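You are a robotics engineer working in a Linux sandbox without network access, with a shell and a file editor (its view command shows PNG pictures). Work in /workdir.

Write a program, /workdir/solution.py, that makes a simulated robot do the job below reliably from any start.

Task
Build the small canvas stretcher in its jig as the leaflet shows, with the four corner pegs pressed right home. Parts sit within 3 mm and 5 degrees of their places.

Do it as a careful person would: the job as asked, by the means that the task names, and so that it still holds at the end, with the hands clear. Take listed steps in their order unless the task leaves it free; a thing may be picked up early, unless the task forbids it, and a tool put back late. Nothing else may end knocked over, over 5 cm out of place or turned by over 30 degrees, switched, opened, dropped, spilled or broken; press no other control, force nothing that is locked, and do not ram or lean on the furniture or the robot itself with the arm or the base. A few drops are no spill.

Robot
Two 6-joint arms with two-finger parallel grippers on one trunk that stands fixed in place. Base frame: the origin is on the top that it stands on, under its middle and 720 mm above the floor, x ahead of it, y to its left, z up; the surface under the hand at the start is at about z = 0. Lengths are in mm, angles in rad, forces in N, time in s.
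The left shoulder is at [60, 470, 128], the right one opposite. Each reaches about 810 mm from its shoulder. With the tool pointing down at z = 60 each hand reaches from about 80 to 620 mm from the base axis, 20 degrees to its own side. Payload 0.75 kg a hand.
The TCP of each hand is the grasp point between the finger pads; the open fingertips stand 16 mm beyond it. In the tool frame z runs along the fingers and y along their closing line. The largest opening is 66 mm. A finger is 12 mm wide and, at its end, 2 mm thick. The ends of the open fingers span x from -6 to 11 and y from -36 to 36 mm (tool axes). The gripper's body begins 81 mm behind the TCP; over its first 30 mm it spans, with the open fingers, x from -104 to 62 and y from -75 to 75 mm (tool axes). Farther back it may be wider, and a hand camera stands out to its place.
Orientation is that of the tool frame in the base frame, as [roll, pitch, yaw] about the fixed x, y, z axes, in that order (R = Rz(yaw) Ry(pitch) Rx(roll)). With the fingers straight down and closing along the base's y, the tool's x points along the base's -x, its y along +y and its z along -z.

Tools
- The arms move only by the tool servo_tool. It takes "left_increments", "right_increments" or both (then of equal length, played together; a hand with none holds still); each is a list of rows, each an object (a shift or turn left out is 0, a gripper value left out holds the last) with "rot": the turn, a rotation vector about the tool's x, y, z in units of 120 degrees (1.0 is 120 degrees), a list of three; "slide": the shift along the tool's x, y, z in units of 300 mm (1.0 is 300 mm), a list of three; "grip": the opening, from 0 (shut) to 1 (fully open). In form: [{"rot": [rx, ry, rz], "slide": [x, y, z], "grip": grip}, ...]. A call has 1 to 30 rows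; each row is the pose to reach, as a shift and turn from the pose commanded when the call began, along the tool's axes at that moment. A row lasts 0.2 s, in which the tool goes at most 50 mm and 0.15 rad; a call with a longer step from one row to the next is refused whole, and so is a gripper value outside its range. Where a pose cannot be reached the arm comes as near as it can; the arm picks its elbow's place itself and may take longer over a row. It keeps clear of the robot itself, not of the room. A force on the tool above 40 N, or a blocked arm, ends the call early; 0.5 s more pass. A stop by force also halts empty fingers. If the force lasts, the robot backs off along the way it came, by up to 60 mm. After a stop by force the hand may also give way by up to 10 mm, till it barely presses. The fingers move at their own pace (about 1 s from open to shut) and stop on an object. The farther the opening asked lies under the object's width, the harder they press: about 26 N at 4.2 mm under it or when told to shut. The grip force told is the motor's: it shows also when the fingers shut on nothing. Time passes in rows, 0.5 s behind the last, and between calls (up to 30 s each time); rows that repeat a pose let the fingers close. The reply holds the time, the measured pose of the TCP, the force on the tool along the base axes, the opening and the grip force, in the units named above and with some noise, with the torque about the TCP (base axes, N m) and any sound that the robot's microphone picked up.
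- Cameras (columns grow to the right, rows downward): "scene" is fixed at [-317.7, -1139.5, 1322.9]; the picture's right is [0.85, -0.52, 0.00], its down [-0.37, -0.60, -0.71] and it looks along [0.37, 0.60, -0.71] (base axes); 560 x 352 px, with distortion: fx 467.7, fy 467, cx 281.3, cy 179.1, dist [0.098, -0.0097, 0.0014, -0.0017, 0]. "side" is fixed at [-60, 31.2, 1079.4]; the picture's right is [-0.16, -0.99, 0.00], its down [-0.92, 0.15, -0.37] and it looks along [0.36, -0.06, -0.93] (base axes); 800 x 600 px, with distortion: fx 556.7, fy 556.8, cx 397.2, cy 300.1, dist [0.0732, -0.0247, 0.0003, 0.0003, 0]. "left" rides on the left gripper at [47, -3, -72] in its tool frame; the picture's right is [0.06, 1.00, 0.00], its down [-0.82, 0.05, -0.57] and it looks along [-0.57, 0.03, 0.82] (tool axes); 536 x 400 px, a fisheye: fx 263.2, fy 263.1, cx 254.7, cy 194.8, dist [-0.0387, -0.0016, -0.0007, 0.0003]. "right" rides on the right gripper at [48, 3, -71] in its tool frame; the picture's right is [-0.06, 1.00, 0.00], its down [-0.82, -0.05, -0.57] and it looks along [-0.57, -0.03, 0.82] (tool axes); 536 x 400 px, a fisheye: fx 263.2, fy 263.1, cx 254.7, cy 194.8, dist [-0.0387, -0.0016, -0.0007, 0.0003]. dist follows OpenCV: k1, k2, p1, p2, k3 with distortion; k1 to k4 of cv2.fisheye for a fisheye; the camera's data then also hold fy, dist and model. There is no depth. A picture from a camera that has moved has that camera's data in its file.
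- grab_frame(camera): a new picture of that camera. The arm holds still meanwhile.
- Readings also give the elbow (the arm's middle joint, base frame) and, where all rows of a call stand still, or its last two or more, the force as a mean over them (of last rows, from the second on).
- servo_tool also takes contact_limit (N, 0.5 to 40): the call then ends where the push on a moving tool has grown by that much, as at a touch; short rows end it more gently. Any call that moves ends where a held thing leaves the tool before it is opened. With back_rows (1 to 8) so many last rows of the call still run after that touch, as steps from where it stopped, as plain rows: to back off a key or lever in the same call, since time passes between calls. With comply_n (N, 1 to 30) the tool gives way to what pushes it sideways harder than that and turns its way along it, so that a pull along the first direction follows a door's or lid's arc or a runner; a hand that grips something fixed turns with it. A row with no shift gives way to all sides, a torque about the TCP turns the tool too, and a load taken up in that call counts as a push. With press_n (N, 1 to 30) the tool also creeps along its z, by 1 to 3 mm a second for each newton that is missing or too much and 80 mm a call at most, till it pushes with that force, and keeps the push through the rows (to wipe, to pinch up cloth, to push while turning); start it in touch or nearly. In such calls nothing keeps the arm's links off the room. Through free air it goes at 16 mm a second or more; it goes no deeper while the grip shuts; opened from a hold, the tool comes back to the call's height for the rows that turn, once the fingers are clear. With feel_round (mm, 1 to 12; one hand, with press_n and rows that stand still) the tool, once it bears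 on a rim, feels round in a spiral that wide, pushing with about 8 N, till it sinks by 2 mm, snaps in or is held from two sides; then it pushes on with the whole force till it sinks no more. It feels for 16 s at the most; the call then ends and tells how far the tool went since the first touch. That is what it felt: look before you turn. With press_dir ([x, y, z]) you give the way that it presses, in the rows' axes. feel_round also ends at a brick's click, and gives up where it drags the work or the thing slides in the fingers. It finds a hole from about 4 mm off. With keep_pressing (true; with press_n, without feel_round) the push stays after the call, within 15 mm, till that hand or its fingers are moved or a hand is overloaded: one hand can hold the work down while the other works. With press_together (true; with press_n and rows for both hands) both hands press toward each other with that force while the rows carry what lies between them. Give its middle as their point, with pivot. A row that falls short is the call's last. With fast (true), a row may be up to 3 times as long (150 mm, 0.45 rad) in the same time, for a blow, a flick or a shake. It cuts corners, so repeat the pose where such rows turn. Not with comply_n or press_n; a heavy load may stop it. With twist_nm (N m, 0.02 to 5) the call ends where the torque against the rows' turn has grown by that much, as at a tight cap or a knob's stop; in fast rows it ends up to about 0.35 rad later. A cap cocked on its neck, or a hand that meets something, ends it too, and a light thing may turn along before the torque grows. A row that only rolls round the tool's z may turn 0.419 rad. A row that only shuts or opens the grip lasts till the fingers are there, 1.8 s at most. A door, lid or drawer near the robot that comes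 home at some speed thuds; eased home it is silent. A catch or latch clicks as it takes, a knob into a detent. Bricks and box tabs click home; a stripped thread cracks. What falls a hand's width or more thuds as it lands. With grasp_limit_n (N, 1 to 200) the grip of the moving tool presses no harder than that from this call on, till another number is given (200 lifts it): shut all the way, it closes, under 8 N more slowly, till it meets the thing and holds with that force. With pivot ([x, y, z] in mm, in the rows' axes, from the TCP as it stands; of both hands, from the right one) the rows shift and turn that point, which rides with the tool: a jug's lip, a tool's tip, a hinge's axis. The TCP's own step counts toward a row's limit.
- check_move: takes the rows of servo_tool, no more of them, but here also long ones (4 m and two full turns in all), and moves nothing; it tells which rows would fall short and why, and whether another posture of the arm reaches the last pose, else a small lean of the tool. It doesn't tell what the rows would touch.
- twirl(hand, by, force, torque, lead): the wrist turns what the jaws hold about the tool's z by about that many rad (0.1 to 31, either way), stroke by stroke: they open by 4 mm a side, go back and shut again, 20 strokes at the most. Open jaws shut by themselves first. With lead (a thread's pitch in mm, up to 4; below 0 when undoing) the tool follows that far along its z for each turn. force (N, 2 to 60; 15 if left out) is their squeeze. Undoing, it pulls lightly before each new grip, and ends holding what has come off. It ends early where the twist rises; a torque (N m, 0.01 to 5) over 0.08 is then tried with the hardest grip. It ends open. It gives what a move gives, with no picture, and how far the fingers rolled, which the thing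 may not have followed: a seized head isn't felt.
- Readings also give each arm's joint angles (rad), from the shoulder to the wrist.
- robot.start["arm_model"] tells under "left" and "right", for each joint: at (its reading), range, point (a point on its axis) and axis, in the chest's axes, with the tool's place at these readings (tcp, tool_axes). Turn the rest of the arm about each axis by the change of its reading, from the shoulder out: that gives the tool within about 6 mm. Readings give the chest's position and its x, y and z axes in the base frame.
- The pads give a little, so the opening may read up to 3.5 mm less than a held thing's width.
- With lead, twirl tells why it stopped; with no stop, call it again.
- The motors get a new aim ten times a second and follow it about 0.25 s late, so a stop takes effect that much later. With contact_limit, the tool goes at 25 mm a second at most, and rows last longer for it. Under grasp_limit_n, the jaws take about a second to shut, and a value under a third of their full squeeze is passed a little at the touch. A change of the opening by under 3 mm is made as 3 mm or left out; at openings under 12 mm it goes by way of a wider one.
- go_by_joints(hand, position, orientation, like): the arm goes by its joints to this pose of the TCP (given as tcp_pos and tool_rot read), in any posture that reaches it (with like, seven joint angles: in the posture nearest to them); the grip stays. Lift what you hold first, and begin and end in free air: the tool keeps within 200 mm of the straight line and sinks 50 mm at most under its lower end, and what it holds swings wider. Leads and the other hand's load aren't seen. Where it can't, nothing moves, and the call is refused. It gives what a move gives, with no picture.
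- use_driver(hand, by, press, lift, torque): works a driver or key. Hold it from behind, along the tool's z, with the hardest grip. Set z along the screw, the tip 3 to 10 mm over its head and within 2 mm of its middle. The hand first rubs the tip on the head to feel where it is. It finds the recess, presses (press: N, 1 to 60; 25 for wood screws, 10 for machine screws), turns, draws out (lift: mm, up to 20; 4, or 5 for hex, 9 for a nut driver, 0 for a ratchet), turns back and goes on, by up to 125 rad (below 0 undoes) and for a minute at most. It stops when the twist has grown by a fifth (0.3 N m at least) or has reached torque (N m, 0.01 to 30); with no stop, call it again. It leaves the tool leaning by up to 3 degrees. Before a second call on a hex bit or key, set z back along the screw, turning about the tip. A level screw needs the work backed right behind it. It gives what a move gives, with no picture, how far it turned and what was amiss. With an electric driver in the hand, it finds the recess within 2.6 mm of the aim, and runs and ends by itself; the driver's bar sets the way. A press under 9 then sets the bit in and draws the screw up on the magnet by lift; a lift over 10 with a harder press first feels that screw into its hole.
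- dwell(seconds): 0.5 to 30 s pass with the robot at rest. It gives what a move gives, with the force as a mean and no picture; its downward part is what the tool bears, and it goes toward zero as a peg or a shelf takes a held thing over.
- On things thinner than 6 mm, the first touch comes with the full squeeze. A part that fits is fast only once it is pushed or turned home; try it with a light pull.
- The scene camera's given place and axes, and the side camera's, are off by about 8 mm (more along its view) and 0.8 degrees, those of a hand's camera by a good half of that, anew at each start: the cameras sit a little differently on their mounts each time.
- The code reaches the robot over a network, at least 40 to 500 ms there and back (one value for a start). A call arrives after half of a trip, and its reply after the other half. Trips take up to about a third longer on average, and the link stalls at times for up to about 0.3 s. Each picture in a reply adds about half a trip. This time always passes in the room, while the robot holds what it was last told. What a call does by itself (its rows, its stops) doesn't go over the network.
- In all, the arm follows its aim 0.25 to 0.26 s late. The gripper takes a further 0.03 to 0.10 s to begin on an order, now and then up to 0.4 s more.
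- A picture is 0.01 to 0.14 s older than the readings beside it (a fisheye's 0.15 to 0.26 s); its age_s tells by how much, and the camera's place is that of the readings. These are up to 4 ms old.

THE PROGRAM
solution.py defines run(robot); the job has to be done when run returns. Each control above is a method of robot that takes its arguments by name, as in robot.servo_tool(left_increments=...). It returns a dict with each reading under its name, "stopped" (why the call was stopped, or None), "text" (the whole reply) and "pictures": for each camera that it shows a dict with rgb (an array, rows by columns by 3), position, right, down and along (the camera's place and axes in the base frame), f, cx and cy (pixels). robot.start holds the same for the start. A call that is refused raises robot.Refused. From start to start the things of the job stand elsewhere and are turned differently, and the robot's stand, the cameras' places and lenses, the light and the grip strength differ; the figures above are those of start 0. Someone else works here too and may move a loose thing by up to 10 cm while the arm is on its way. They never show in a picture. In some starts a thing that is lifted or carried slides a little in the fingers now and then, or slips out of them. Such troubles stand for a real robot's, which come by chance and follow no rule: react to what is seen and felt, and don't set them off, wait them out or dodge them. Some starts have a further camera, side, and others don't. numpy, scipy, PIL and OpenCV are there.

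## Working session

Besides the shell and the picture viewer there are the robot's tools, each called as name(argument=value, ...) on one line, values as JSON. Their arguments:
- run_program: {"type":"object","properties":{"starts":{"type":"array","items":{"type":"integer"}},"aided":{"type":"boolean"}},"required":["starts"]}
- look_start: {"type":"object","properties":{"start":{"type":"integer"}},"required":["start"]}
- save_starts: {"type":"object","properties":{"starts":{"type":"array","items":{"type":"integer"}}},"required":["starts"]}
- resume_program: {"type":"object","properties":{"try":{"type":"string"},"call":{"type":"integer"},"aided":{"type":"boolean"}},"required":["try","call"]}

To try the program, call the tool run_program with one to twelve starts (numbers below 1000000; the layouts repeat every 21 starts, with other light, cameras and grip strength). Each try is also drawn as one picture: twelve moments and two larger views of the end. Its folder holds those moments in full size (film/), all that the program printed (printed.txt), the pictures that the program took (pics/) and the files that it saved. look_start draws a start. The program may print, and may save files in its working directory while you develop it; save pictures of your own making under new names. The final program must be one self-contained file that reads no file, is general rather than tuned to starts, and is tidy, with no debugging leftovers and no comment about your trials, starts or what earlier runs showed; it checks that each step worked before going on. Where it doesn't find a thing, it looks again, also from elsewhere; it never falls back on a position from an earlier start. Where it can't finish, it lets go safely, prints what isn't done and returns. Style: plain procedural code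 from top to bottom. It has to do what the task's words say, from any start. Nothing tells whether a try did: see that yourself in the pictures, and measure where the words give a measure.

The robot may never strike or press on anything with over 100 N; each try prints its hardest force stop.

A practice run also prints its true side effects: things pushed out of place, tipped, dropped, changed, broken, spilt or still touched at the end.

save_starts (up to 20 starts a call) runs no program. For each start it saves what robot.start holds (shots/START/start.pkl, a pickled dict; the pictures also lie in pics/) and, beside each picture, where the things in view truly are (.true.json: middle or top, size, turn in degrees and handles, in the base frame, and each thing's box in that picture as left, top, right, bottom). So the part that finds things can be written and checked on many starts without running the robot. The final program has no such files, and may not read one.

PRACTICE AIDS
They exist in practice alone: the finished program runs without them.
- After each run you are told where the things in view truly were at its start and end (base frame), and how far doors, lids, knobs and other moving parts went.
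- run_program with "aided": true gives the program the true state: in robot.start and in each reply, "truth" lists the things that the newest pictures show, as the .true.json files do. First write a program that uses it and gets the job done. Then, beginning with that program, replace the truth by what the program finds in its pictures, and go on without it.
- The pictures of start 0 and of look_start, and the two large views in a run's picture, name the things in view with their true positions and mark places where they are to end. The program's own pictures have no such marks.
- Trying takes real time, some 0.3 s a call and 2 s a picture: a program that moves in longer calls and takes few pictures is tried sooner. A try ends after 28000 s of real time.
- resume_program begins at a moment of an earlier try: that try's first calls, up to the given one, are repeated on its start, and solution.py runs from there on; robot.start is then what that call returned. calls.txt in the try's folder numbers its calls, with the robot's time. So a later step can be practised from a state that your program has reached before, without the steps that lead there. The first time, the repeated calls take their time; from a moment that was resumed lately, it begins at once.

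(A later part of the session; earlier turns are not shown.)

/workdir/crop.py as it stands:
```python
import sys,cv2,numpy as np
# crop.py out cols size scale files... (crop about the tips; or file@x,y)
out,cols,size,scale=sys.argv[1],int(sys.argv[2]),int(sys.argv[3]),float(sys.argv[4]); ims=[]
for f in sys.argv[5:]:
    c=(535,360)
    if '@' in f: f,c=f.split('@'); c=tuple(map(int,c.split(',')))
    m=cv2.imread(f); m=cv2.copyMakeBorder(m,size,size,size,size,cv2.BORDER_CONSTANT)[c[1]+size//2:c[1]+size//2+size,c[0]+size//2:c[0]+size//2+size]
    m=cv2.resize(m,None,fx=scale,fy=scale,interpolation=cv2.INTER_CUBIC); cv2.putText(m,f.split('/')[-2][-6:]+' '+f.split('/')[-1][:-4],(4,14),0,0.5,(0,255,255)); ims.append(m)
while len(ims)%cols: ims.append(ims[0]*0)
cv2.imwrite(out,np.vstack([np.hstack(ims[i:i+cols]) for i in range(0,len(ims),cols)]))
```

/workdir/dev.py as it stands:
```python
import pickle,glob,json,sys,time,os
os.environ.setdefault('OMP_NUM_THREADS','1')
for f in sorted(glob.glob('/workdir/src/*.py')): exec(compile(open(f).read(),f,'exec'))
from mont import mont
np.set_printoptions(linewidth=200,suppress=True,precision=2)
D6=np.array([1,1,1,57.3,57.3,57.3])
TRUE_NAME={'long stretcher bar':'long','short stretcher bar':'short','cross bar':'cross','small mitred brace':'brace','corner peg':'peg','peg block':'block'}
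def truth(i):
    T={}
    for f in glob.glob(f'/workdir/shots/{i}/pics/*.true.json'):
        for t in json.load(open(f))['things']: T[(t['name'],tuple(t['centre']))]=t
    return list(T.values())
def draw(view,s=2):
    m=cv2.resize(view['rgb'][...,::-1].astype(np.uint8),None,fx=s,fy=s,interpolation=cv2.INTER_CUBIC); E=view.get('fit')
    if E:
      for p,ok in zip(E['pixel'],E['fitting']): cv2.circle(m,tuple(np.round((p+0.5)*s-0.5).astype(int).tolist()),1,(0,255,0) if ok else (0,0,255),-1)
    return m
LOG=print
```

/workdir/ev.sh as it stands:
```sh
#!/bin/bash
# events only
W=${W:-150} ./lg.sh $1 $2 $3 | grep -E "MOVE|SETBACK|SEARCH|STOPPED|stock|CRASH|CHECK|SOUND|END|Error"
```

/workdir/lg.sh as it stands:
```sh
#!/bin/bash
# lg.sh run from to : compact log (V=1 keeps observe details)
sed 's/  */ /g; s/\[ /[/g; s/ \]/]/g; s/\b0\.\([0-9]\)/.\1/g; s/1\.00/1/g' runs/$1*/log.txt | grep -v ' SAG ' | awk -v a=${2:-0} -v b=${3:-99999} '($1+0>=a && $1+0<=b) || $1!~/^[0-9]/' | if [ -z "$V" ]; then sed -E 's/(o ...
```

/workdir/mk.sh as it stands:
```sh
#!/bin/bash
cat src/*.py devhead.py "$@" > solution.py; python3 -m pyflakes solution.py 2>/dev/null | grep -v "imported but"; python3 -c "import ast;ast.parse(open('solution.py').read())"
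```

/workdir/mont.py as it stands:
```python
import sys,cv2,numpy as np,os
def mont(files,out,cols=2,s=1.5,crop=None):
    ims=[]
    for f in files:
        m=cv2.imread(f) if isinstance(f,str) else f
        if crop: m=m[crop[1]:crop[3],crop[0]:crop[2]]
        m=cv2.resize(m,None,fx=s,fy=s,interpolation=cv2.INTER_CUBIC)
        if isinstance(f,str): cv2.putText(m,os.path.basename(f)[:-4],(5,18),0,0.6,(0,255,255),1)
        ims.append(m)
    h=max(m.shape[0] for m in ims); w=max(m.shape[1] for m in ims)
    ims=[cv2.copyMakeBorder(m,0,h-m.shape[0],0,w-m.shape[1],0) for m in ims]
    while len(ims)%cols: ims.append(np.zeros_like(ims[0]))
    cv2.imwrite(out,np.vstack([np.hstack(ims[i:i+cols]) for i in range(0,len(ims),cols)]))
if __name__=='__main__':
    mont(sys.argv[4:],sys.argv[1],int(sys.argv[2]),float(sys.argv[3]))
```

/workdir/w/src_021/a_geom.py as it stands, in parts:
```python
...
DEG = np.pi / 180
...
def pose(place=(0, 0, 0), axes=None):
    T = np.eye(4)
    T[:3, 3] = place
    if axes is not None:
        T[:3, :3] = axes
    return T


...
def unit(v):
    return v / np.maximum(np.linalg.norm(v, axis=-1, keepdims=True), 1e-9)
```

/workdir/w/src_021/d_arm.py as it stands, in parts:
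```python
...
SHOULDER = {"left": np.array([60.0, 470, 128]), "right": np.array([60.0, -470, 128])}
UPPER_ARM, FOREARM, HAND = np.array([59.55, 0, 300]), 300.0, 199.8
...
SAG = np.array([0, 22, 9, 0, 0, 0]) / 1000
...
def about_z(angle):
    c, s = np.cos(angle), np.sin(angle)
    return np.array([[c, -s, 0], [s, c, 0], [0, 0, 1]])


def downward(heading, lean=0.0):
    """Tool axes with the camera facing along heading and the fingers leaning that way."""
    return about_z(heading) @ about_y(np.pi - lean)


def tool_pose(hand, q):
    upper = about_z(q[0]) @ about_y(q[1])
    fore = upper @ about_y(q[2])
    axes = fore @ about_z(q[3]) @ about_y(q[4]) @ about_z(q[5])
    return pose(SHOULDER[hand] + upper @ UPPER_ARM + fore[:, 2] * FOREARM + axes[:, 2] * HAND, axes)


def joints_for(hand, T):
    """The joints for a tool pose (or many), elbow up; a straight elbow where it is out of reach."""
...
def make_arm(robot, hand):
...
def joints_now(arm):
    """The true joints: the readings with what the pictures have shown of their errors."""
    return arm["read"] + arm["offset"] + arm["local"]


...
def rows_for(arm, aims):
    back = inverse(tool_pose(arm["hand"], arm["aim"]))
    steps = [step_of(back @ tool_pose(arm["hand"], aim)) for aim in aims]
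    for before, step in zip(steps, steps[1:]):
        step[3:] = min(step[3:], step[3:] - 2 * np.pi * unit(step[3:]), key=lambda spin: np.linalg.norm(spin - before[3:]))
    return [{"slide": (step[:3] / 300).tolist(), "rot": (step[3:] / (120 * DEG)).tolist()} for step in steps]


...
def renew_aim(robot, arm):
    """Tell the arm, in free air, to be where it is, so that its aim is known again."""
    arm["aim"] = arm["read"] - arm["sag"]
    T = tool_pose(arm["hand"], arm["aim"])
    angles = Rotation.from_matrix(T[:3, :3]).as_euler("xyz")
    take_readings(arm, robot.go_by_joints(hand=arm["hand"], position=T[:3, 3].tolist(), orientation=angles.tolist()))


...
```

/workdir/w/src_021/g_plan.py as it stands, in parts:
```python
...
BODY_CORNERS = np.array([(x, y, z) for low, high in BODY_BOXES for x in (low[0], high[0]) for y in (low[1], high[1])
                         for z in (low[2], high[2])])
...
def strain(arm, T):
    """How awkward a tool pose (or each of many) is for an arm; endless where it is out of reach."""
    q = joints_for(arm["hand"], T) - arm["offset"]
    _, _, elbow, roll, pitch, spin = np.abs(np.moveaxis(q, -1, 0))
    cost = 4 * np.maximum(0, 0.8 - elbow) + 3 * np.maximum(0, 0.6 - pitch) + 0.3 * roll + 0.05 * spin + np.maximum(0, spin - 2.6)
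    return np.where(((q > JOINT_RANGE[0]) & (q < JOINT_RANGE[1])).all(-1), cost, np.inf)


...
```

View /workdir/start0/pics/000_side.png

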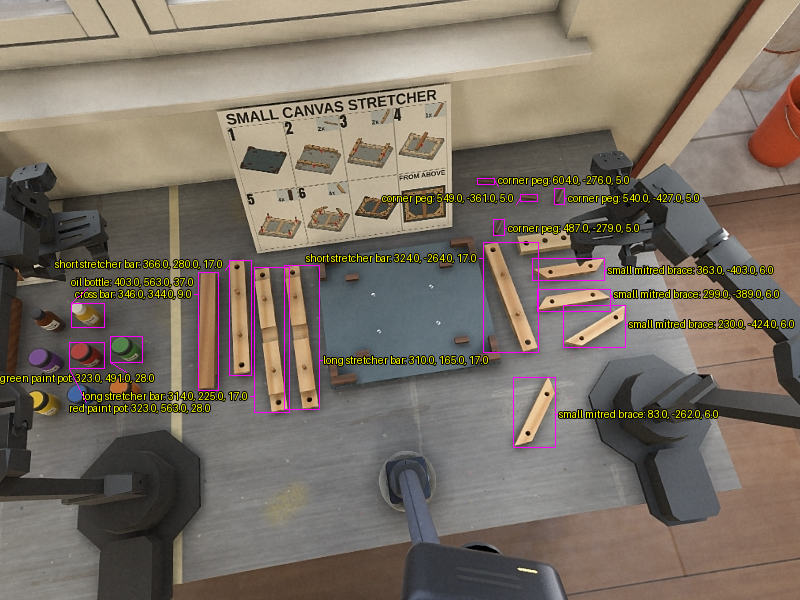

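```bash
cd /workdir; W=130 ./lg.sh 021_start1 668 706;  W=130 ./lg.sh 021_start7 536 563; W=130 ./lg.sh 021_start3 950 973;
```

```text
668 1287 observe peg pe:38/.95/.94 thing [-.1 -.61 0. 0. -0. -0.] #114
671 1295 at grasp [-.3 .61 -.2] [-1.2 .9 -.9]
672 1297 closed [.01 .41 -.01] [-1.1 .3 -1.1] 8.80
674 1302 lifted [-.5 3. -1.] 8.80
675 1302 observe peg pe:25/1/1 thing [-2.43 -2.02 -1.04 .32 -.3 .12] #115
678 1307 LOAD SEARCH .67 .82 [-2.77 -1.1 -.6 5.44 -14.93 0.]
678 1307 observe peg pe:10/1/1 thing [1.05 1.16 1. -.11 .32 .13] #116
678 1307 line up 0 [-8.86 13.79 0. -4.78 -6.61 .12] height 57.01
681 1314 LOAD SEARCH .00 .75 [3.12 1.42 7.03 -5.32 14.29 .02]
681 1314 observe peg pe:22/.95/.95 thing [1.43 1.19 2.12 -.02 .07 .13] #117
681 1314 line up 1 [-3.72 5.93 0. 8.97 11.21 -.04] height 7.02
684 1322 LOAD SEARCH .61 .77 [-7.18 -2.73 -2.74 8.74 -23.88 -.06]
684 1322 observe peg pe:12/.92/.93 thing [1.45 1.15 .37 -.1 .29 .25] #118
684 1322 line up 2 [7.04 -5.84 0. -15.44 -19.39 .02] height 13.84
687 1330 observe peg pe:15/.67/.71 thing [2.98 1.42 1.33 -.6 .84 -.09] #119
687 1330 line up 3 [-1.61 .34 0. .16 .02 .15] height -1.76
690 1336 observe peg pe:12/.83/.86 thing [3.12 .9 1.75 -.59 .82 -.07] #120
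690 1336 line up 4 [-.24 1.53 0. .19 .25 -.18] height 17.78
693 1342 observe peg pe:15/.67/.71 thing [2.68 1.21 1.28 -.56 .74 -.09] #121
693 1342 line up 5 [-.42 .56 0. -.1 -.08 .22] height -1.32
696 1347 observe peg pe:11/.91/.92 thing [2.68 1.22 1.39 -.56 .79 -.07] #122
696 1347 SETBACK the corner peg could not be lined up
701 1354 MOVE peg left [420.98 146.4 112.53] [220. 242.37 18.] False 24 26 1.62
704 1358 LOAD SEARCH .60 .70 [6.61 2.4 -7.48 -8.94 24.45 .06]
704 1358 observe peg pe:27/1/1 thing [-.12 -1.25 -.1 .18 .03 .04] #123
538 1033 at grasp [.03 -.23 .75] [.1 -1.8 -.6]
539 1034 closed [-.08 -.02 .97] [-1.3 -3.2 0.] 8.60
541 1039 lifted [1.8 3.6 .8] 8.60
542 1039 observe peg pe:21/.76/.75 thing [.29 -.64 -.06 .01 .01 .02] #78
545 1044 observe peg pe:18/.78/.79 thing [.19 -.15 -.03 -.01 .12 -.13] #79
545 1044 line up 0 [-4.76 -4.11 0. -4.64 5.22 .27] height 59.26
548 1050 observe peg pe:18/.78/.76 thing [-.04 .36 -.25 -.02 .18 -.2] #80
548 1050 line up 1 [-1.07 -1.71 0. -.23 .21 .15] height 19.58
551 1055 LOAD SEARCH .53 .53 [-0. -.04 -.04 -.11 -.01 -0.]
551 1055 observe peg pe:17/.65/.60 thing [.08 1.02 -.27 -.09 .2 -.09] #81
551 1055 line up 2 [1.32 .55 0. .09 -.17 .07] height 8.60
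553 1060 LOAD SEARCH .62 .68 [.15 1.14 6.75 -8.09 1.34 -.01]
553 1060 observe peg pe:28/.93/.89 thing [-.04 .79 -.21 -.26 .2 -.1] #82
553 1060 line up 3 [-1.59 -1.25 0. -4.92 5.96 -.2] height 1.94
556 1068 LOAD SEARCH .50 .68 [-.07 -.21 -6.97 8.23 -1.42 .01]
556 1068 observe peg pe:18/.89/.88 thing [.06 1.06 -.43 -.13 .18 -.24] #83
556 1068 line up 4 [-1.48 .4 0. 4.88 -5.57 -.03] height 12.60
559 1075 LOAD SEARCH .60 .67 [.12 1.16 6.76 -7.97 1.34 -.01]
559 1075 observe peg pe:26/.92/.90 thing [-.12 .36 -.26 .36 .05 -.11] #84
559 1075 line up 5 [-1.22 -1.08 0. -4.26 5.16 -.23] height -.24
562 1083 LOAD SEARCH .57 .62 [.1 .38 -6.95 7.53 -1.22 .01]
562 1083 observe peg pe:18/.78/.76 thing [.06 1.06 -.29 -.15 .18 -.21] #85
562 1083 SETBACK the corner peg could not be lined up
953 1804 MOVE brace right [254.64 103.09 160.96] [257.64 104.83 30.] True 18 20 2.97
956 1806 observe brace br:111/.95/.91 thing [-.55 .18 .51 -.33 -.23 -.11] #180
956 1806 line up 0 [-.5 -2.52 0. -5.62 1.49 -.16] height 49.21
959 1812 observe brace br:98/.96/.94 thing [-.39 .02 .44 -.15 -.62 -.07] #181
959 1812 line up 1 [-2.33 -1.23 0. .01 .01 .06] height 12.40
961 1816 observe brace br:98/.90/.81 thing [-.06 -.06 -.14 -.01 -.58 -.42] #182
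961 1816 line up 2 [-.28 .55 0. .53 -.36 -.5] height 13.36
964 1821 observe brace br:93/.97/.96 thing [-.19 .21 .45 -.05 -.28 -.12] #183
964 1821 line up 3 [-1.01 -1.56 0. -.29 .19 .23] height .81
967 1827 observe brace br:97/.91/.83 thing [-.41 .19 -.19 .01 -.64 -.31] #184
967 1827 line up 4 [1.15 -.8 0. .2 -.12 -.29] height 11.39
969 1830 observe brace br:97/.89/.81 thing [-.34 .42 -.3 -.04 -.26 -.19] #185
969 1830 line up 5 [1.33 2.11 0. .36 -.08 .15] height 13.44
972 1836 observe brace br:95/.98/.98 thing [-.08 .03 .1 -.11 -.34 -.1] #186
972 1836 SETBACK the brace could not be lined up
```

```bash
cd /workdir; r=runs/021_start; python3 crop.py w/m.png 4 260 1.7 ${r}1/v115.jpg ${r}1/v116.jpg ${r}1/v117.jpg ${r}1/v118.jpg ${r}7/v078.jpg ${r}7/v080.jpg ${r}7/v081.jpg ${r}7/v082.jpg
```

```text
(no output)
```

View /workdir/w/m.png

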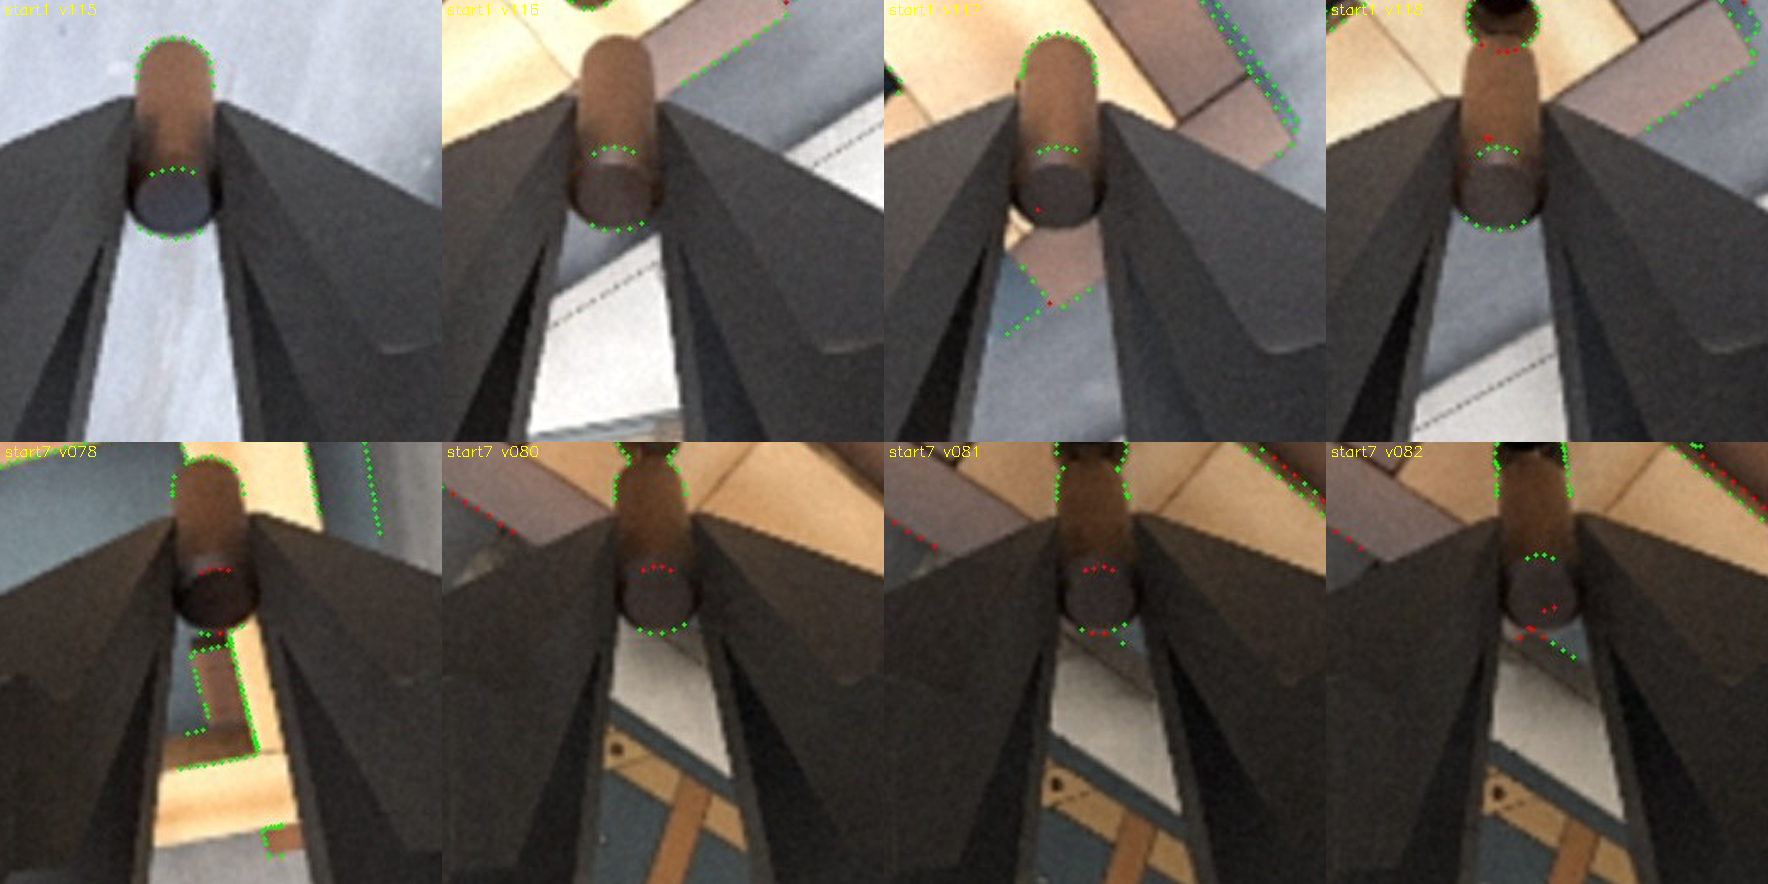

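```bash
cd /workdir; for s in 0 1 3 6 7 9; do ./lg.sh 021_start$s 0 1100 | grep -A1 "LOAD SEARCH" | grep -v '^--' | paste - - | sed -E 's/\t[0-9]+ [0-9]+ observe / /; s/ thing.*#/ #/; s/LOAD SEARCH//' | awk -v s=$s '{print s, $0}' | awk '{gsub(/[\[\]]/,""); m=0; for(i=6;i<=11;i++){v=$i<0?-$i:$i; if(v>m)m=v}; if(m>2.5)print}' ; done | cut -c1-110; grep -h "STOPPED" runs/021_start*/log.txt | cut -c1-150; ./ev.sh 021_start9 440 520
```

```text
1 348 621  .46 .71 -1.72 .07 -4.01 .21 -.22 .07 short sh:172/.90/.83 #52
1 678 1307  .67 .82 -2.77 -1.1 -.6 5.44 -14.93 0. peg pe:10/1/1 #116
1 681 1314  .00 .75 3.12 1.42 7.03 -5.32 14.29 .02 peg pe:22/.95/.95 #117
1 684 1322  .61 .77 -7.18 -2.73 -2.74 8.74 -23.88 -.06 peg pe:12/.92/.93 #118
1 704 1358  .60 .70 6.61 2.4 -7.48 -8.94 24.45 .06 peg pe:27/1/1 #123
3 261 478  .08 .77 3.24 .05 .48 -.18 -42.19 .54 cross cr:104/.99/1 #47
6 643 1120  .60 .61 -.16 1.66 6.74 -7.82 -2.15 -.01 peg pe:10/.80/.83 #113
6 801 1433  .53 .54 -.07 .28 .19 2. 7.88 -.01 peg pe:42/.62/.56 #141
6 807 1446  .60 .62 -.17 -.09 .99 -1.92 -7.44 .02 peg pe:44/.75/.70 #143
6 877 1560  .72 .81 1.04 -.62 .29 -1.45 7.95 -.02 peg pe:39/.97/.95 #148
7 367 673  .71 .73 -.5 -.03 .69 -.02 8.11 -0. peg pe:40/.85/.81 #49
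7 442 832  .38 .61 2.77 .61 -1.22 -3.35 15.57 -.02 peg pe:19/.74/.76 #60
7 553 1060  .62 .68 .15 1.14 6.75 -8.09 1.34 -.01 peg pe:28/.93/.89 #82
7 556 1068  .50 .68 -.07 -.21 -6.97 8.23 -1.42 .01 peg pe:18/.89/.88 #83
7 559 1075  .60 .67 .12 1.16 6.76 -7.97 1.34 -.01 peg pe:26/.92/.90 #84
7 562 1083  .57 .62 .1 .38 -6.95 7.53 -1.22 .01 peg pe:18/.78/.76 #85
9 409 725  .42 .72 -2.53 -.09 1.27 .25 38.94 .66 cross cr:96/.96/1 #72
9 668 1208  .68 .73 .4 -.02 -.41 -.03 -7.98 0. peg pe:31/.87/.88 #112
9 856 1586  .61 .67 1.71 1.59 6.65 -5.24 6.25 .02 peg pe:12/.92/.92 #149
9 873 1616  .64 .64 -2.46 -2.14 -6.45 5.04 -6. -.02 peg pe:27/.85/.83 #153
966 1901 STOPPED servo_tool stopped in row 14 (right hand): the held thing left the tool; the commanded pose is now the measured one
131 206 STOPPED servo_tool stopped in row 6 (left hand): the held thing left the tool; the commanded pose is now the measured one
461 824 STOPPED servo_tool stopped in row 5 (left hand): the held thing left the tool; the commanded pose is now the measured one
450 801 SETBACK the cross bar has shifted too far in the fingers
455 808 MOVE cross left [283.97 -2.74 146.06] [220. 277.67 0.] False 1 0 3.18
461 824 STOPPED servo_tool stopped in row 5 (left hand): the held thing left the tool; the commanded pose is now the measured one
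461 824 SETBACK the left arm met something
498 871 stock [('cross', ([220., 275., 99.]))] -> [('cross', ([216., 285., -0.]))]
502 881 MOVE cross left [215.97 284.93 -.03] [279.31 -2.33 12.] True 10 10 1.40
517 912 SETBACK the cross bar has shifted too far in the fingers
```

```bash
cd /workdir; for s in 0 3 7; do grep -l "left the tool" runs/021_start$s/log.txt; done; W=140 ./lg.sh 021_start7 112 170 | head -40; sed -n '128,131p' runs/021_start7/calls.txt; sed -n '457,461p' runs/021_start9/calls.txt
```

```text
runs/021_start7/log.txt
117 178 long 1.06 [335. 272.] 1
117 178 stock [('long', ([306., 278., -0.]))] -> [('long', ([335., 272., -0.]))]
121 185 MOVE long left [334.97 271.8 -.01] [223.79 -.79 12.] True 0 0 2.29
125 192 observe long lo:215/.98/.93 thing [.4 -.11 -.02 0. -.02 -.11] #8
128 200 at grasp [-.64 .08 -.54] [-.7 1.1 -.8]
129 202 closed [-.34 -.02 -.44] [1.4 0. -.1] 29.40
131 206 STOPPED servo_tool stopped in row 6 (left hand): the held thing left the tool; the commanded pose is now the measured one
131 206 SETBACK the left arm met something
168 254 long 1.08 [340. 274.] 1
168 254 stock [('long', ([306., 278., -0.])), ('long', ([334., 272., 155.]))] -> [('long', ([340., 274., -0.]))]
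128 200.0 s servo_tool
129 201.6 s servo_tool
130 204.1 s servo_tool
131 206.0 s servo_tool
457 817.2 s servo_tool
458 819.3 s servo_tool
459 819.5 s grab_frame
460 822.4 s servo_tool
461 823.9 s servo_tool
```

```bash
cd /workdir; python3 - <<'E'
from dev import *
import re
R=[]
for s in (0,1,3,6,7,9):
    for l in open(f'runs/021_start{s}/log.txt'):
        if ' SAG ' in l and int(l.split()[0])<(900 if s==1 else 1200):
            a=re.findall(r'\[([^\]]*)\]',l); q=np.array(a[0].split(),float); d=np.array(a[1].split(),float)
            h=l.split()[3]; T=tool_pose(h,q); w=T[:3,3]-T[:3,2]*HAND
            R.append([s,h=='right',*q,*d,np.linalg.norm(w[:2]-SHOULDER[h][:2]),float(l.split()[-1]),np.linalg.norm(T[:2,3]-SHOULDER[h][:2])])
R=np.array(R); print(len(R)); print('mean',R[:,8:14].mean(0),'sd',R[:,8:14].std(0))
for lo in range(150,650,50):
    m=(R[:,14]>=lo)&(R[:,14]<lo+50)
    if m.sum(): print(lo,m.sum(),R[m,8:14].mean(0),R[m,8:14].std(0),'miss',np.percentile(R[m,15],[50,90,100]))
q=R[:,2:8]
X=np.c_[np.ones(len(R)),np.sin(q[:,1]+0.196),np.sin(q[:,1]+q[:,2]),(R[:,16]-R[:,14])/200]
for j in (1,2,4):
    c=np.linalg.lstsq(X,R[:,8+j],rcond=None)[0]; print(j,c,(R[:,8+j]-X@c).std())
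for s in (0,1,3,6,7,9):
  for h in (0,1):
    m=(R[:,0]==s)&(R[:,1]==h); c=np.linalg.lstsq(X,R[:,9],rcond=None)[0]; print(s,h,(R[m,9]-X[m]@c).mean().round(1),(R[m,9]-X[m]@c).std().round(1),end=' | ')
E
```

```text
642
mean [ 0.24 17.   10.23  0.75  1.07  0.74] sd [1.54 4.9  4.84 2.62 3.73 2.81]
200 30 [ 1.58 10.02  8.28  0.1   0.9   1.76] [2.12 2.06 1.79 2.11 3.03 3.16] miss [1.69 4.02 5.6 ]
250 62 [ 0.32 11.37  9.03  0.83  1.04  0.68] [1.86 1.86 1.95 2.31 2.73 3.14] miss [ 1.38  4.54 17.49]
300 98 [ 0.44 13.2   8.74  0.83  2.25  1.27] [1.7  2.06 1.98 2.21 2.56 2.94] miss [1.34 3.09 5.51]
350 125 [ 0.08 15.25  9.65  0.81  0.66  0.66] [1.56 2.34 2.58 2.7  2.72 3.1 ] miss [1.31 2.79 6.94]
400 87 [-0.15 18.1   9.94  0.64  1.26  0.51] [1.47 2.33 2.97 2.56 3.05 2.81] miss [1.6  2.91 4.59]
450 100 [ 0.22 19.66 10.45  0.55  0.53  0.48] [1.2  2.09 3.04 2.32 3.35 2.21] miss [1.67 4.33 6.41]
500 104 [ 0.26 22.33 11.53  0.36  1.54  0.65] [1.22 2.63 4.   2.6  3.73 1.99] miss [ 2.49  7.05 12.28]
550 36 [ 0.01 23.4  16.26  2.71 -0.83  0.3 ] [ 0.84  7.2  15.08  4.03  8.99  3.46] miss [ 4.35 11.39 14.81]
1 [ 2.55 13.66  9.09  2.84] 2.682172820853527
2 [-2.48  2.75 12.92  0.03] 4.586789334784874
4 [-5.03 -3.91  8.78  5.08] 3.508642873914065
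0 0 0.7 2.1 | 0 1 0.2 1.7 | 1 0 -1.0 5.2 | 1 1 -0.7 2.2 | 3 0 0.7 2.6 | 3 1 -0.7 3.1 | 6 0 0.2 1.7 | 6 1 0.1 1.8 | 7 0 -0.2 1.8 | 7 1 -0.1 2.1 | 9 0 0.3 2.1 | 9 1 0.1 2.5 | 
```

```bash
cd /workdir; for s in 0 1 3 6 7 9; do grep " SAG " runs/021_start$s/log.txt | sed 's/  */ /g; s/\[ /[/g' | awk -v s=$s '$NF>6.5 && $1<1200 {print s,$0}'; done | cut -c1-140 | head -50
```

```text
0 272 475 SAG left [-1.15 0.84 0.79 0.16 1.41 1.96] [0.26 28.72 9.15 0.05 -0.8 0.13] 9.74
0 361 642 SAG left [-1.21 0.78 0.94 0.34 1.29 1.85] [0.11 30.06 10.51 -3.74 -1.9 4.88] 7.58
0 855 1614 SAG right [1.22 0.81 0.79 -0. 1.51 0.43] [1.49 27.3 12.4 0.89 -1.17 2.22] 10.53
0 887 1684 SAG right [1.56 1.01 0.63 -0.4 1.14 -2.26] [-0.9 23.51 19.14 2.55 -8.99 4.77] 13.24
1 178 318 SAG left [-0.83 0.76 0.93 -0.06 1.35 0.74] [-0.34 25.78 16.48 2.95 0.38 -2.87] 10.17
1 686 1330 SAG left [-0.72 1.09 0.33 -0.02 2.17 -0.04] [-1.16 27.55 25.73 -0.16 -13.07 0.27] 8.07
1 689 1336 SAG left [-0.72 1.09 0.32 -0.02 2.18 -0.04] [1.21 19.73 -7.76 1.78 10.75 4.84] 11.49
1 692 1342 SAG left [-0.72 1.09 0.31 -0.02 2.18 -0.04] [1.08 1.52 71.83 0.17 -31.55 1.24] 9.25
1 706 1367 SAG left [-0.96 -0.09 2.25 -0. 0.99 0.09] [0.99 10.76 12.76 -1.43 -3.86 -0.01] 17.49
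1 933 1835 SAG right [1.24 -0.24 2.56 0.29 1.13 1.03] [11.99 -34.87 -14.53 -7.46 68.54 23.47] 13.97
1 946 1866 SAG right [1.3 0.69 1.04 -0.16 1.07 -2.61] [8.39 11.45 -25.6 7.86 44.4 -12.24] 21.15
1 956 1882 SAG right [1.32 0.68 1.12 -0.23 0.97 -2.53] [7.37 -11.4 -6.21 -3.06 -10.68 -7.35] 14.56
1 959 1888 SAG right [1.33 0.66 1.18 -0.28 0.91 -2.48] [6.04 16.79 1.51 1.08 -12.06 0.96] 21.66
1 1044 2042 SAG right [0.08 0.59 1.41 0.8 0.81 1.77] [-0.27 19.23 11.86 -5.28 0.28 4.48] 27.75
1 1089 2123 SAG right [0.19 0.55 1.4 0.34 0.72 2.2 ] [-0.31 23.09 8.39 0.93 5.36 -2.76] 29.04
1 1133 2202 SAG right [0.16 0.52 1.45 0.37 0.71 2.15] [-0.74 21.56 13.63 -4.82 -0.42 3.72] 29.69
1 1177 2288 SAG right [0.06 0.56 1.46 0.82 0.81 1.73] [-1.6 20.33 5.37 -10.67 8.9 4.35] 26.43
3 127 222 SAG left [-0.82 0.78 0.91 -0.11 1.29 0.77] [0.56 25.86 16.25 4.49 -4.58 -0.84] 10.09
3 958 1812 SAG right [1.3 0.71 1.02 -0.19 1.07 -2.57] [1.23 22.17 12.14 2.6 4.45 -0.03] 8.20
3 963 1821 SAG right [1.3 0.74 1.01 -0.18 1.08 -2.58] [1.15 24.34 24.47 1.09 -2.61 3.03] 7.12
3 1057 2021 SAG right [0.64 0.21 1.86 -0.29 1.29 2.31] [3.2 11.08 10.84 1.53 -2.87 -0.38] 6.94
3 1071 2052 SAG right [1.5 0.86 0.87 0.04 1.06 -0.09] [-2.15 18.08 24.09 -2.9 -2.1 -0.49] 8.32
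3 1074 2058 SAG right [1.5 0.87 0.89 0.03 1.03 -0.09] [-0.04 30.31 19.67 -1.33 -1.69 0.09] 7.67
3 1102 2111 SAG left [-0.81 0.55 1.24 0. 1.31 -0.03] [0.92 21.38 12.39 0.98 -1.47 0.24] 6.88
6 198 324 SAG left [-0.78 0.67 1.14 -0.28 1.05 -2.24] [-0.71 24.16 12.67 0.88 5.73 0.96] 7.13
6 546 916 SAG left [-1.08 0.69 1.06 -0.01 1.35 -1.08] [0.02 21.5 12.23 -2.56 6.38 2.5 ] 6.55
6 731 1301 SAG right [1.5 0.96 0.8 -0.49 0.7 -2.43] [0.32 24.46 20.01 -0.85 3.86 4.46] 8.68
6 883 1578 SAG right [1.56 1.02 0.74 -0.82 0.81 1.13] [0.85 27.87 19.8 -2.85 -8.21 6.83] 11.30
7 223 366 SAG left [-0.82 0.72 1.02 -0.17 1.19 0.8 ] [-0.59 26.34 19.01 1.19 -2.4 -3.42] 12.28
7 363 668 SAG right [1.5 0.95 0.86 -0.63 0.6 0.84] [0.96 32.01 8.3 8.02 1.03 -2.05] 10.92
7 865 1664 SAG right [1.3 0.72 1. -0.19 1.09 0.57] [-2.06 25.27 7.61 1.42 9.62 -1.79] 9.86
7 897 1731 SAG right [1.5 0.85 0.88 0.03 1.06 -0.09] [0.52 26.48 10.4 -2.24 8.82 1.3 ] 11.86
9 167 278 SAG left [-0.94 0.76 0.92 -0. 1.42 0.63] [-0.43 26.09 12.97 2.81 -0.76 1.14] 7.62
9 594 1051 SAG left [-1.08 0.69 1.06 -0.15 1.43 -1.05] [0.15 24.91 12.91 0.01 2.85 -0.31] 9.37
9 670 1214 SAG right [1.4 0.79 1.27 1.27 0.61 -1.64] [-1.59 23.33 14.87 -8.06 -3.08 4.24] 7.66
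9 1008 1881 SAG right [1.39 0.65 1.13 -0.22 1.04 -2.45] [0.95 18.02 15.83 -1.36 -4.02 2.77] 8.05
9 1048 1973 SAG right [1.57 0.88 0.88 0. 0.86 0. ] [-1.95 23.01 20.38 3.86 1.81 -7.02] 14.81
```

```bash
cd /workdir; cat > x8.py <<'E'
def run(robot):
    import re
    arm=make_arm(robot,'right'); renew_aim(robot,arm); out=[]
    def sweep(tag,P0,P1,R):
        Ts=[pose(P,R) for P in np.linspace(P0,P1,22)]
        qs=joints_for('right',np.array(Ts))
        if strain(arm,Ts[0])==np.inf: return
        path=[*np.linspace(joints_now(arm),qs[0],9)[1:],*qs]
        try: t=robot.check_move(right_increments=rows_for(arm,np.array(path)))['text']
        except robot.Refused as e: t='REFUSED '+str(e)
        out.append((tag,np.array(Ts),qs,t))
    S=SHOULDER['right']*(1,1,0)
    for z in (18,70):
        for lean in (0,-40,-20,20,40):
            for h in range(0,360,30):
                d=about_z(60*DEG)@(1,0,0)
                sweep(('own',z,lean,h),S+d*310+(0,0,z),S+d*100+(0,0,z),downward((60+h)*DEG,lean*DEG))
    for ang in (-90,-30,10):
        for lean in (0,-25,25):
            for h in range(0,360,45):
                d=about_z(ang*DEG)@(1,0,0)
                sweep(('trunk',ang,lean,h),d*270+(0,0,18),d*60+(0,0,18),downward(h*DEG,lean*DEG))
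    pickle.dump(out,open('self.pkl','wb'))
E
./mk.sh x8.py
```

```text
(no output)
```

resume_program(try="021_start9", call=1)

```text
start 9: the program ran to its end; ended at 40 s after 174 calls; force stops 0; side effects: none; picture: runs/024_start9/film.png
truly, at the start (base frame, mm): long stretcher bar middle [270.0, 222.0, 17.0], turned -1.0 degrees; short stretcher bar middle [278.0, 334.0, 17.0], turned 0.0 degrees; long stretcher bar middle [268.0, 280.0, 17.0], turned -3.0 degrees; short stretcher bar middle [310.0, -200.0, 17.0], turned -180.0 degrees; cross bar middle [250.0, 394.0, 9.0], turned 179.0 degrees; small mitred brace middle [45.0, -168.0, 6.0], turned -71.0 degrees; small mitred brace middle [195.0, -343.0, 6.0], turned 80.0 degrees; small mitred brace middle [13.0, -312.0, 6.0], turned -34.0 degrees; small mitred brace middle [467.0, -466.0, 6.0], turned 7.0 degrees; corner peg middle [531.0, -287.0, 5.0], turned -126.0 degrees; corner peg middle [351.0, -251.0, 5.0], turned -100.0 degrees; corner peg middle [296.0, -333.0, 24.0], turned 16.0 degrees; corner peg middle [401.0, -377.0, 5.0], turned -51.0 degrees; green paint pot middle [273.0, 541.0, 28.0], turned -90.0 degrees; oil bottle middle [353.0, 613.0, 37.0], turned -90.0 degrees; red paint pot middle [273.0, 613.0, 28.0], turned -90.0 degrees
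truly, at the end (base frame, mm): long stretcher bar middle [270.0, 222.0, 17.0], turned -1.0 degrees; short stretcher bar middle [278.0, 334.0, 17.0], turned 0.0 degrees; long stretcher bar middle [268.0, 280.0, 17.0], turned -3.0 degrees; short stretcher bar middle [310.0, -200.0, 17.0], turned -180.0 degrees; cross bar middle [250.0, 394.0, 9.0], turned 179.0 degrees; small mitred brace middle [45.0, -168.0, 6.0], turned -71.0 degrees; small mitred brace middle [195.0, -343.0, 6.0], turned 80.0 degrees; small mitred brace middle [13.0, -312.0, 6.0], turned -34.0 degrees; small mitred brace middle [467.0, -466.0, 6.0], turned 7.0 degrees; corner peg middle [531.0, -287.0, 5.0], turned -126.0 degrees; corner peg middle [351.0, -251.0, 5.0], turned -100.0 degrees; corner peg middle [296.0, -333.0, 24.0], turned 16.0 degrees; corner peg middle [401.0, -377.0, 5.0], turned -51.0 degrees; green paint pot middle [273.0, 541.0, 28.0], turned -90.0 degrees; oil bottle middle [353.0, 613.0, 37.0], turned -90.0 degrees; red paint pot middle [273.0, 613.0, 28.0], turned -90.0 degrees
```

```bash
cd /workdir; python3 - <<'E'
from dev import *
import re
O=pickle.load(open('runs/024_start9/self.pkl','rb'))
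print(len(O)); 
for k in (0,5,40,100,150): print(O[k][0],repr(O[k][3][:420]))
E
```

```text
172
('own', 18, 0, 0) "right hand would fall short: row 27, 28, 29, 30 (row 27: the arm would meet the robot's body; short by 9.0 mm and 0.0 rad; no clear posture reaches the last pose from here)"
('own', 18, 0, 150) "right hand would fall short: row 24, 25, 26, 27, 28, 29, 30 (row 24: the arm would meet the robot's body; short by 4.0 mm and 0.0 rad; no clear posture reaches the last pose from here)"
('own', 18, 20, 240) "right hand would fall short: row 25, 26, 27, 28, 29, 30 (row 25: the arm would meet the robot's body; short by 5.0 mm and 0.0 rad; no clear posture reaches the last pose from here)"
('own', 70, 40, 90) "right hand would fall short: row 24, 25, 26, 27, 28, 29, 30 (row 24: the arm would meet the robot's body; short by 9.0 mm and 0.0 rad; no clear posture reaches the last pose from here)"
('trunk', -30, 25, 270) "right hand would fall short: row 24, 25, 26, 27, 28, 29, 30 (row 24: the arm would meet the robot's body; short by 6.0 mm and 0.0 rad; no clear posture reaches the last pose from here)"
```

```bash
cd /workdir; python3 - <<'E'
from dev import *
import re
O=pickle.load(open('runs/024_start9/self.pkl','rb'))
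tab={}; D=[]
for tag,Ts,qs,t in O:
    m=re.search(r'short: row ([\d, ]+) \(row \d+: ([^;]*); short by ([\d.]+)',t)
    if not m: tab.setdefault(tag[:3],[]).append('  -- '); continue
    rows=[int(x) for x in m[1].split(',')]; k=rows[0]-9
    if k<1: tab.setdefault(tag[:3],[]).append(' pre '); continue
    T=Ts[k].copy(); T[:3,3]+=unit(Ts[0][:3,3]-Ts[-1][:3,3])*float(m[3])
    c=SHOULDER['right'][:2] if tag[0]=='own' else np.zeros(2)
    palm=T[:2,3]-90*T[:2,2]
    tab.setdefault(tag[:3],[]).append('%4.0f%s'%(np.linalg.norm(palm-c),' ' if 'body' in m[2] else '*'))
    if 'body' in m[2]: D.append((tag,T))
for k,v in tab.items(): print(k,''.join(v))
pickle.dump(D,open('w/selfD.pkl','wb'))
E
```

```text
('own', 18, 0)  139  151  174  175  178  164  150  174  174  177  165 
('own', 18, -40)  176  177  180  181  179  196  203  195  195  194  191 
('own', 18, -20)  153  162  173  177  185  203  209  182  189  186  173 
('own', 18, 20)  168  168  181  189  185  172  160  172  176  183  155 
('own', 18, 40)  158  193  197  194  188  176  180  182  179  167 
('own', 70, 0)  126  135  155  161  160  146  135  152  160  162  148 
('own', 70, -40)  190  186  186  166  157  193  195  159  178  191  199 
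('own', 70, -20)  159  157  168  161  153  129  127  149  167  175  170 
('own', 70, 20)  102  119  150  167  173  168  156  164  162  154  130 
('own', 70, 40)  122  157  179  190  195  181  182  166  154  124 
('trunk', -90, 0)  108  100  135  100  107   99   89   98 
('trunk', -90, -25)  115   99  148   99  114  pre  pre 
('trunk', -90, 25)  115  112  114  115  102  102 
('trunk', -30, 0)   84  113  110  117   87  112  109   86 
('trunk', -30, -25)  110  122  111  143   83  113  121   -- 
('trunk', -30, 25)   82  112  121   --  105  112   81 
('trunk', 10, 0)   89   89  112  108  122   90  112  107 
('trunk', 10, -25)   --  109  149   89  114  120 
('trunk', 10, 25)   85   89  114  120   --  109 
```

```bash
cd /workdir; python3 - <<'E'
from dev import *
D=pickle.load(open('w/selfD.pkl','rb'))
for which,c in (('own',SHOULDER['right'][:2]),('trunk',np.zeros(2))):
    Ts=np.array([T for t,T in D if t[0]==which])
    pts=np.r_[BODY_CORNERS[:8],BODY_CORNERS[16:],[(0,0,16),(0,-60,-30),(0,60,-30)]]
    W=np.einsum('nij,kj->nki',Ts[:,:3,:3],pts)+Ts[:,None,:3,3]
    for h in (0,40,60,80,100,130,300):
        d=np.hypot(np.linalg.norm(W[...,:2]-c,axis=2),np.maximum(W[...,2]-h,0)).min(1)
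        print(which,h,np.percentile(d,[5,25,50,75,95,100]).round(), d.std().round(1))
    def model(x,Ts):
        P=np.array([(0,x[0],x[1]),(0,-x[0],x[1]),(x[2],0,x[3]),(0,0,x[4]),(0,0,x[1])])
        W=np.einsum('nij,kj->nki',Ts[:,:3,:3],P)+Ts[:,None,:3,3]
        return (np.hypot(np.linalg.norm(W[...,:2]-c,axis=2),np.maximum(W[...,2]-x[5],0))-[x[6],x[6],x[7],x[8],x[9]]).min(1)
    best=None
    for s in range(40):
        x0=np.array([55,-80,-80,-120,0,70,130,130,120,140.])+np.random.randn(10)*(10,15,15,15,10,30,10,10,10,10)-(0,0,0,0,0,-100,60,60,50,60)*np.array(which=='trunk')
        r=least_squares(model,x0,args=(Ts,),loss='soft_l1',f_scale=4)
        if best is None or r.cost<best.cost: best=r
    print(best.x.round(),np.percentile(best.fun,[0,5,25,50,75,95,100]).round())
E
```

```text
own 0 [116. 127. 135. 143. 152. 158.] 10.7
own 40 [ 96. 111. 116. 125. 133. 139.] 10.8
own 60 [ 86. 104. 109. 119. 127. 138.] 12.6
own 80 [ 80.  96. 104. 113. 127. 138.] 15.2
own 100 [ 69.  92. 100. 112. 124. 138.] 17.5
own 130 [ 56.  86.  98. 109. 122. 138.] 19.8
own 300 [ 50.  81.  97. 104. 120. 137.] 20.8
[  39.  -56. -227. -120.   13.   35.  152.  129.  128.  132.] [-18. -11.  -4.   0.   4.  14.  36.]
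trunk 0 [ 66.  70.  81.  85.  93. 126.] 12.2
trunk 40 [46. 51. 55. 68. 78. 89.] 10.8
trunk 60 [34. 40. 51. 59. 69. 73.] 11.2
trunk 80 [28. 33. 41. 48. 67. 72.] 11.5
trunk 100 [20. 29. 35. 43. 60. 67.] 11.5
trunk 130 [20. 28. 35. 41. 49. 65.] 10.3
trunk 300 [18. 28. 35. 40. 48. 65.] 10.7
[  32.  -49. -139.    6.  -58.  -48.  139.   66.  152.   72.] [-5. -3. -2.  0.  2.  3.  7.]
```

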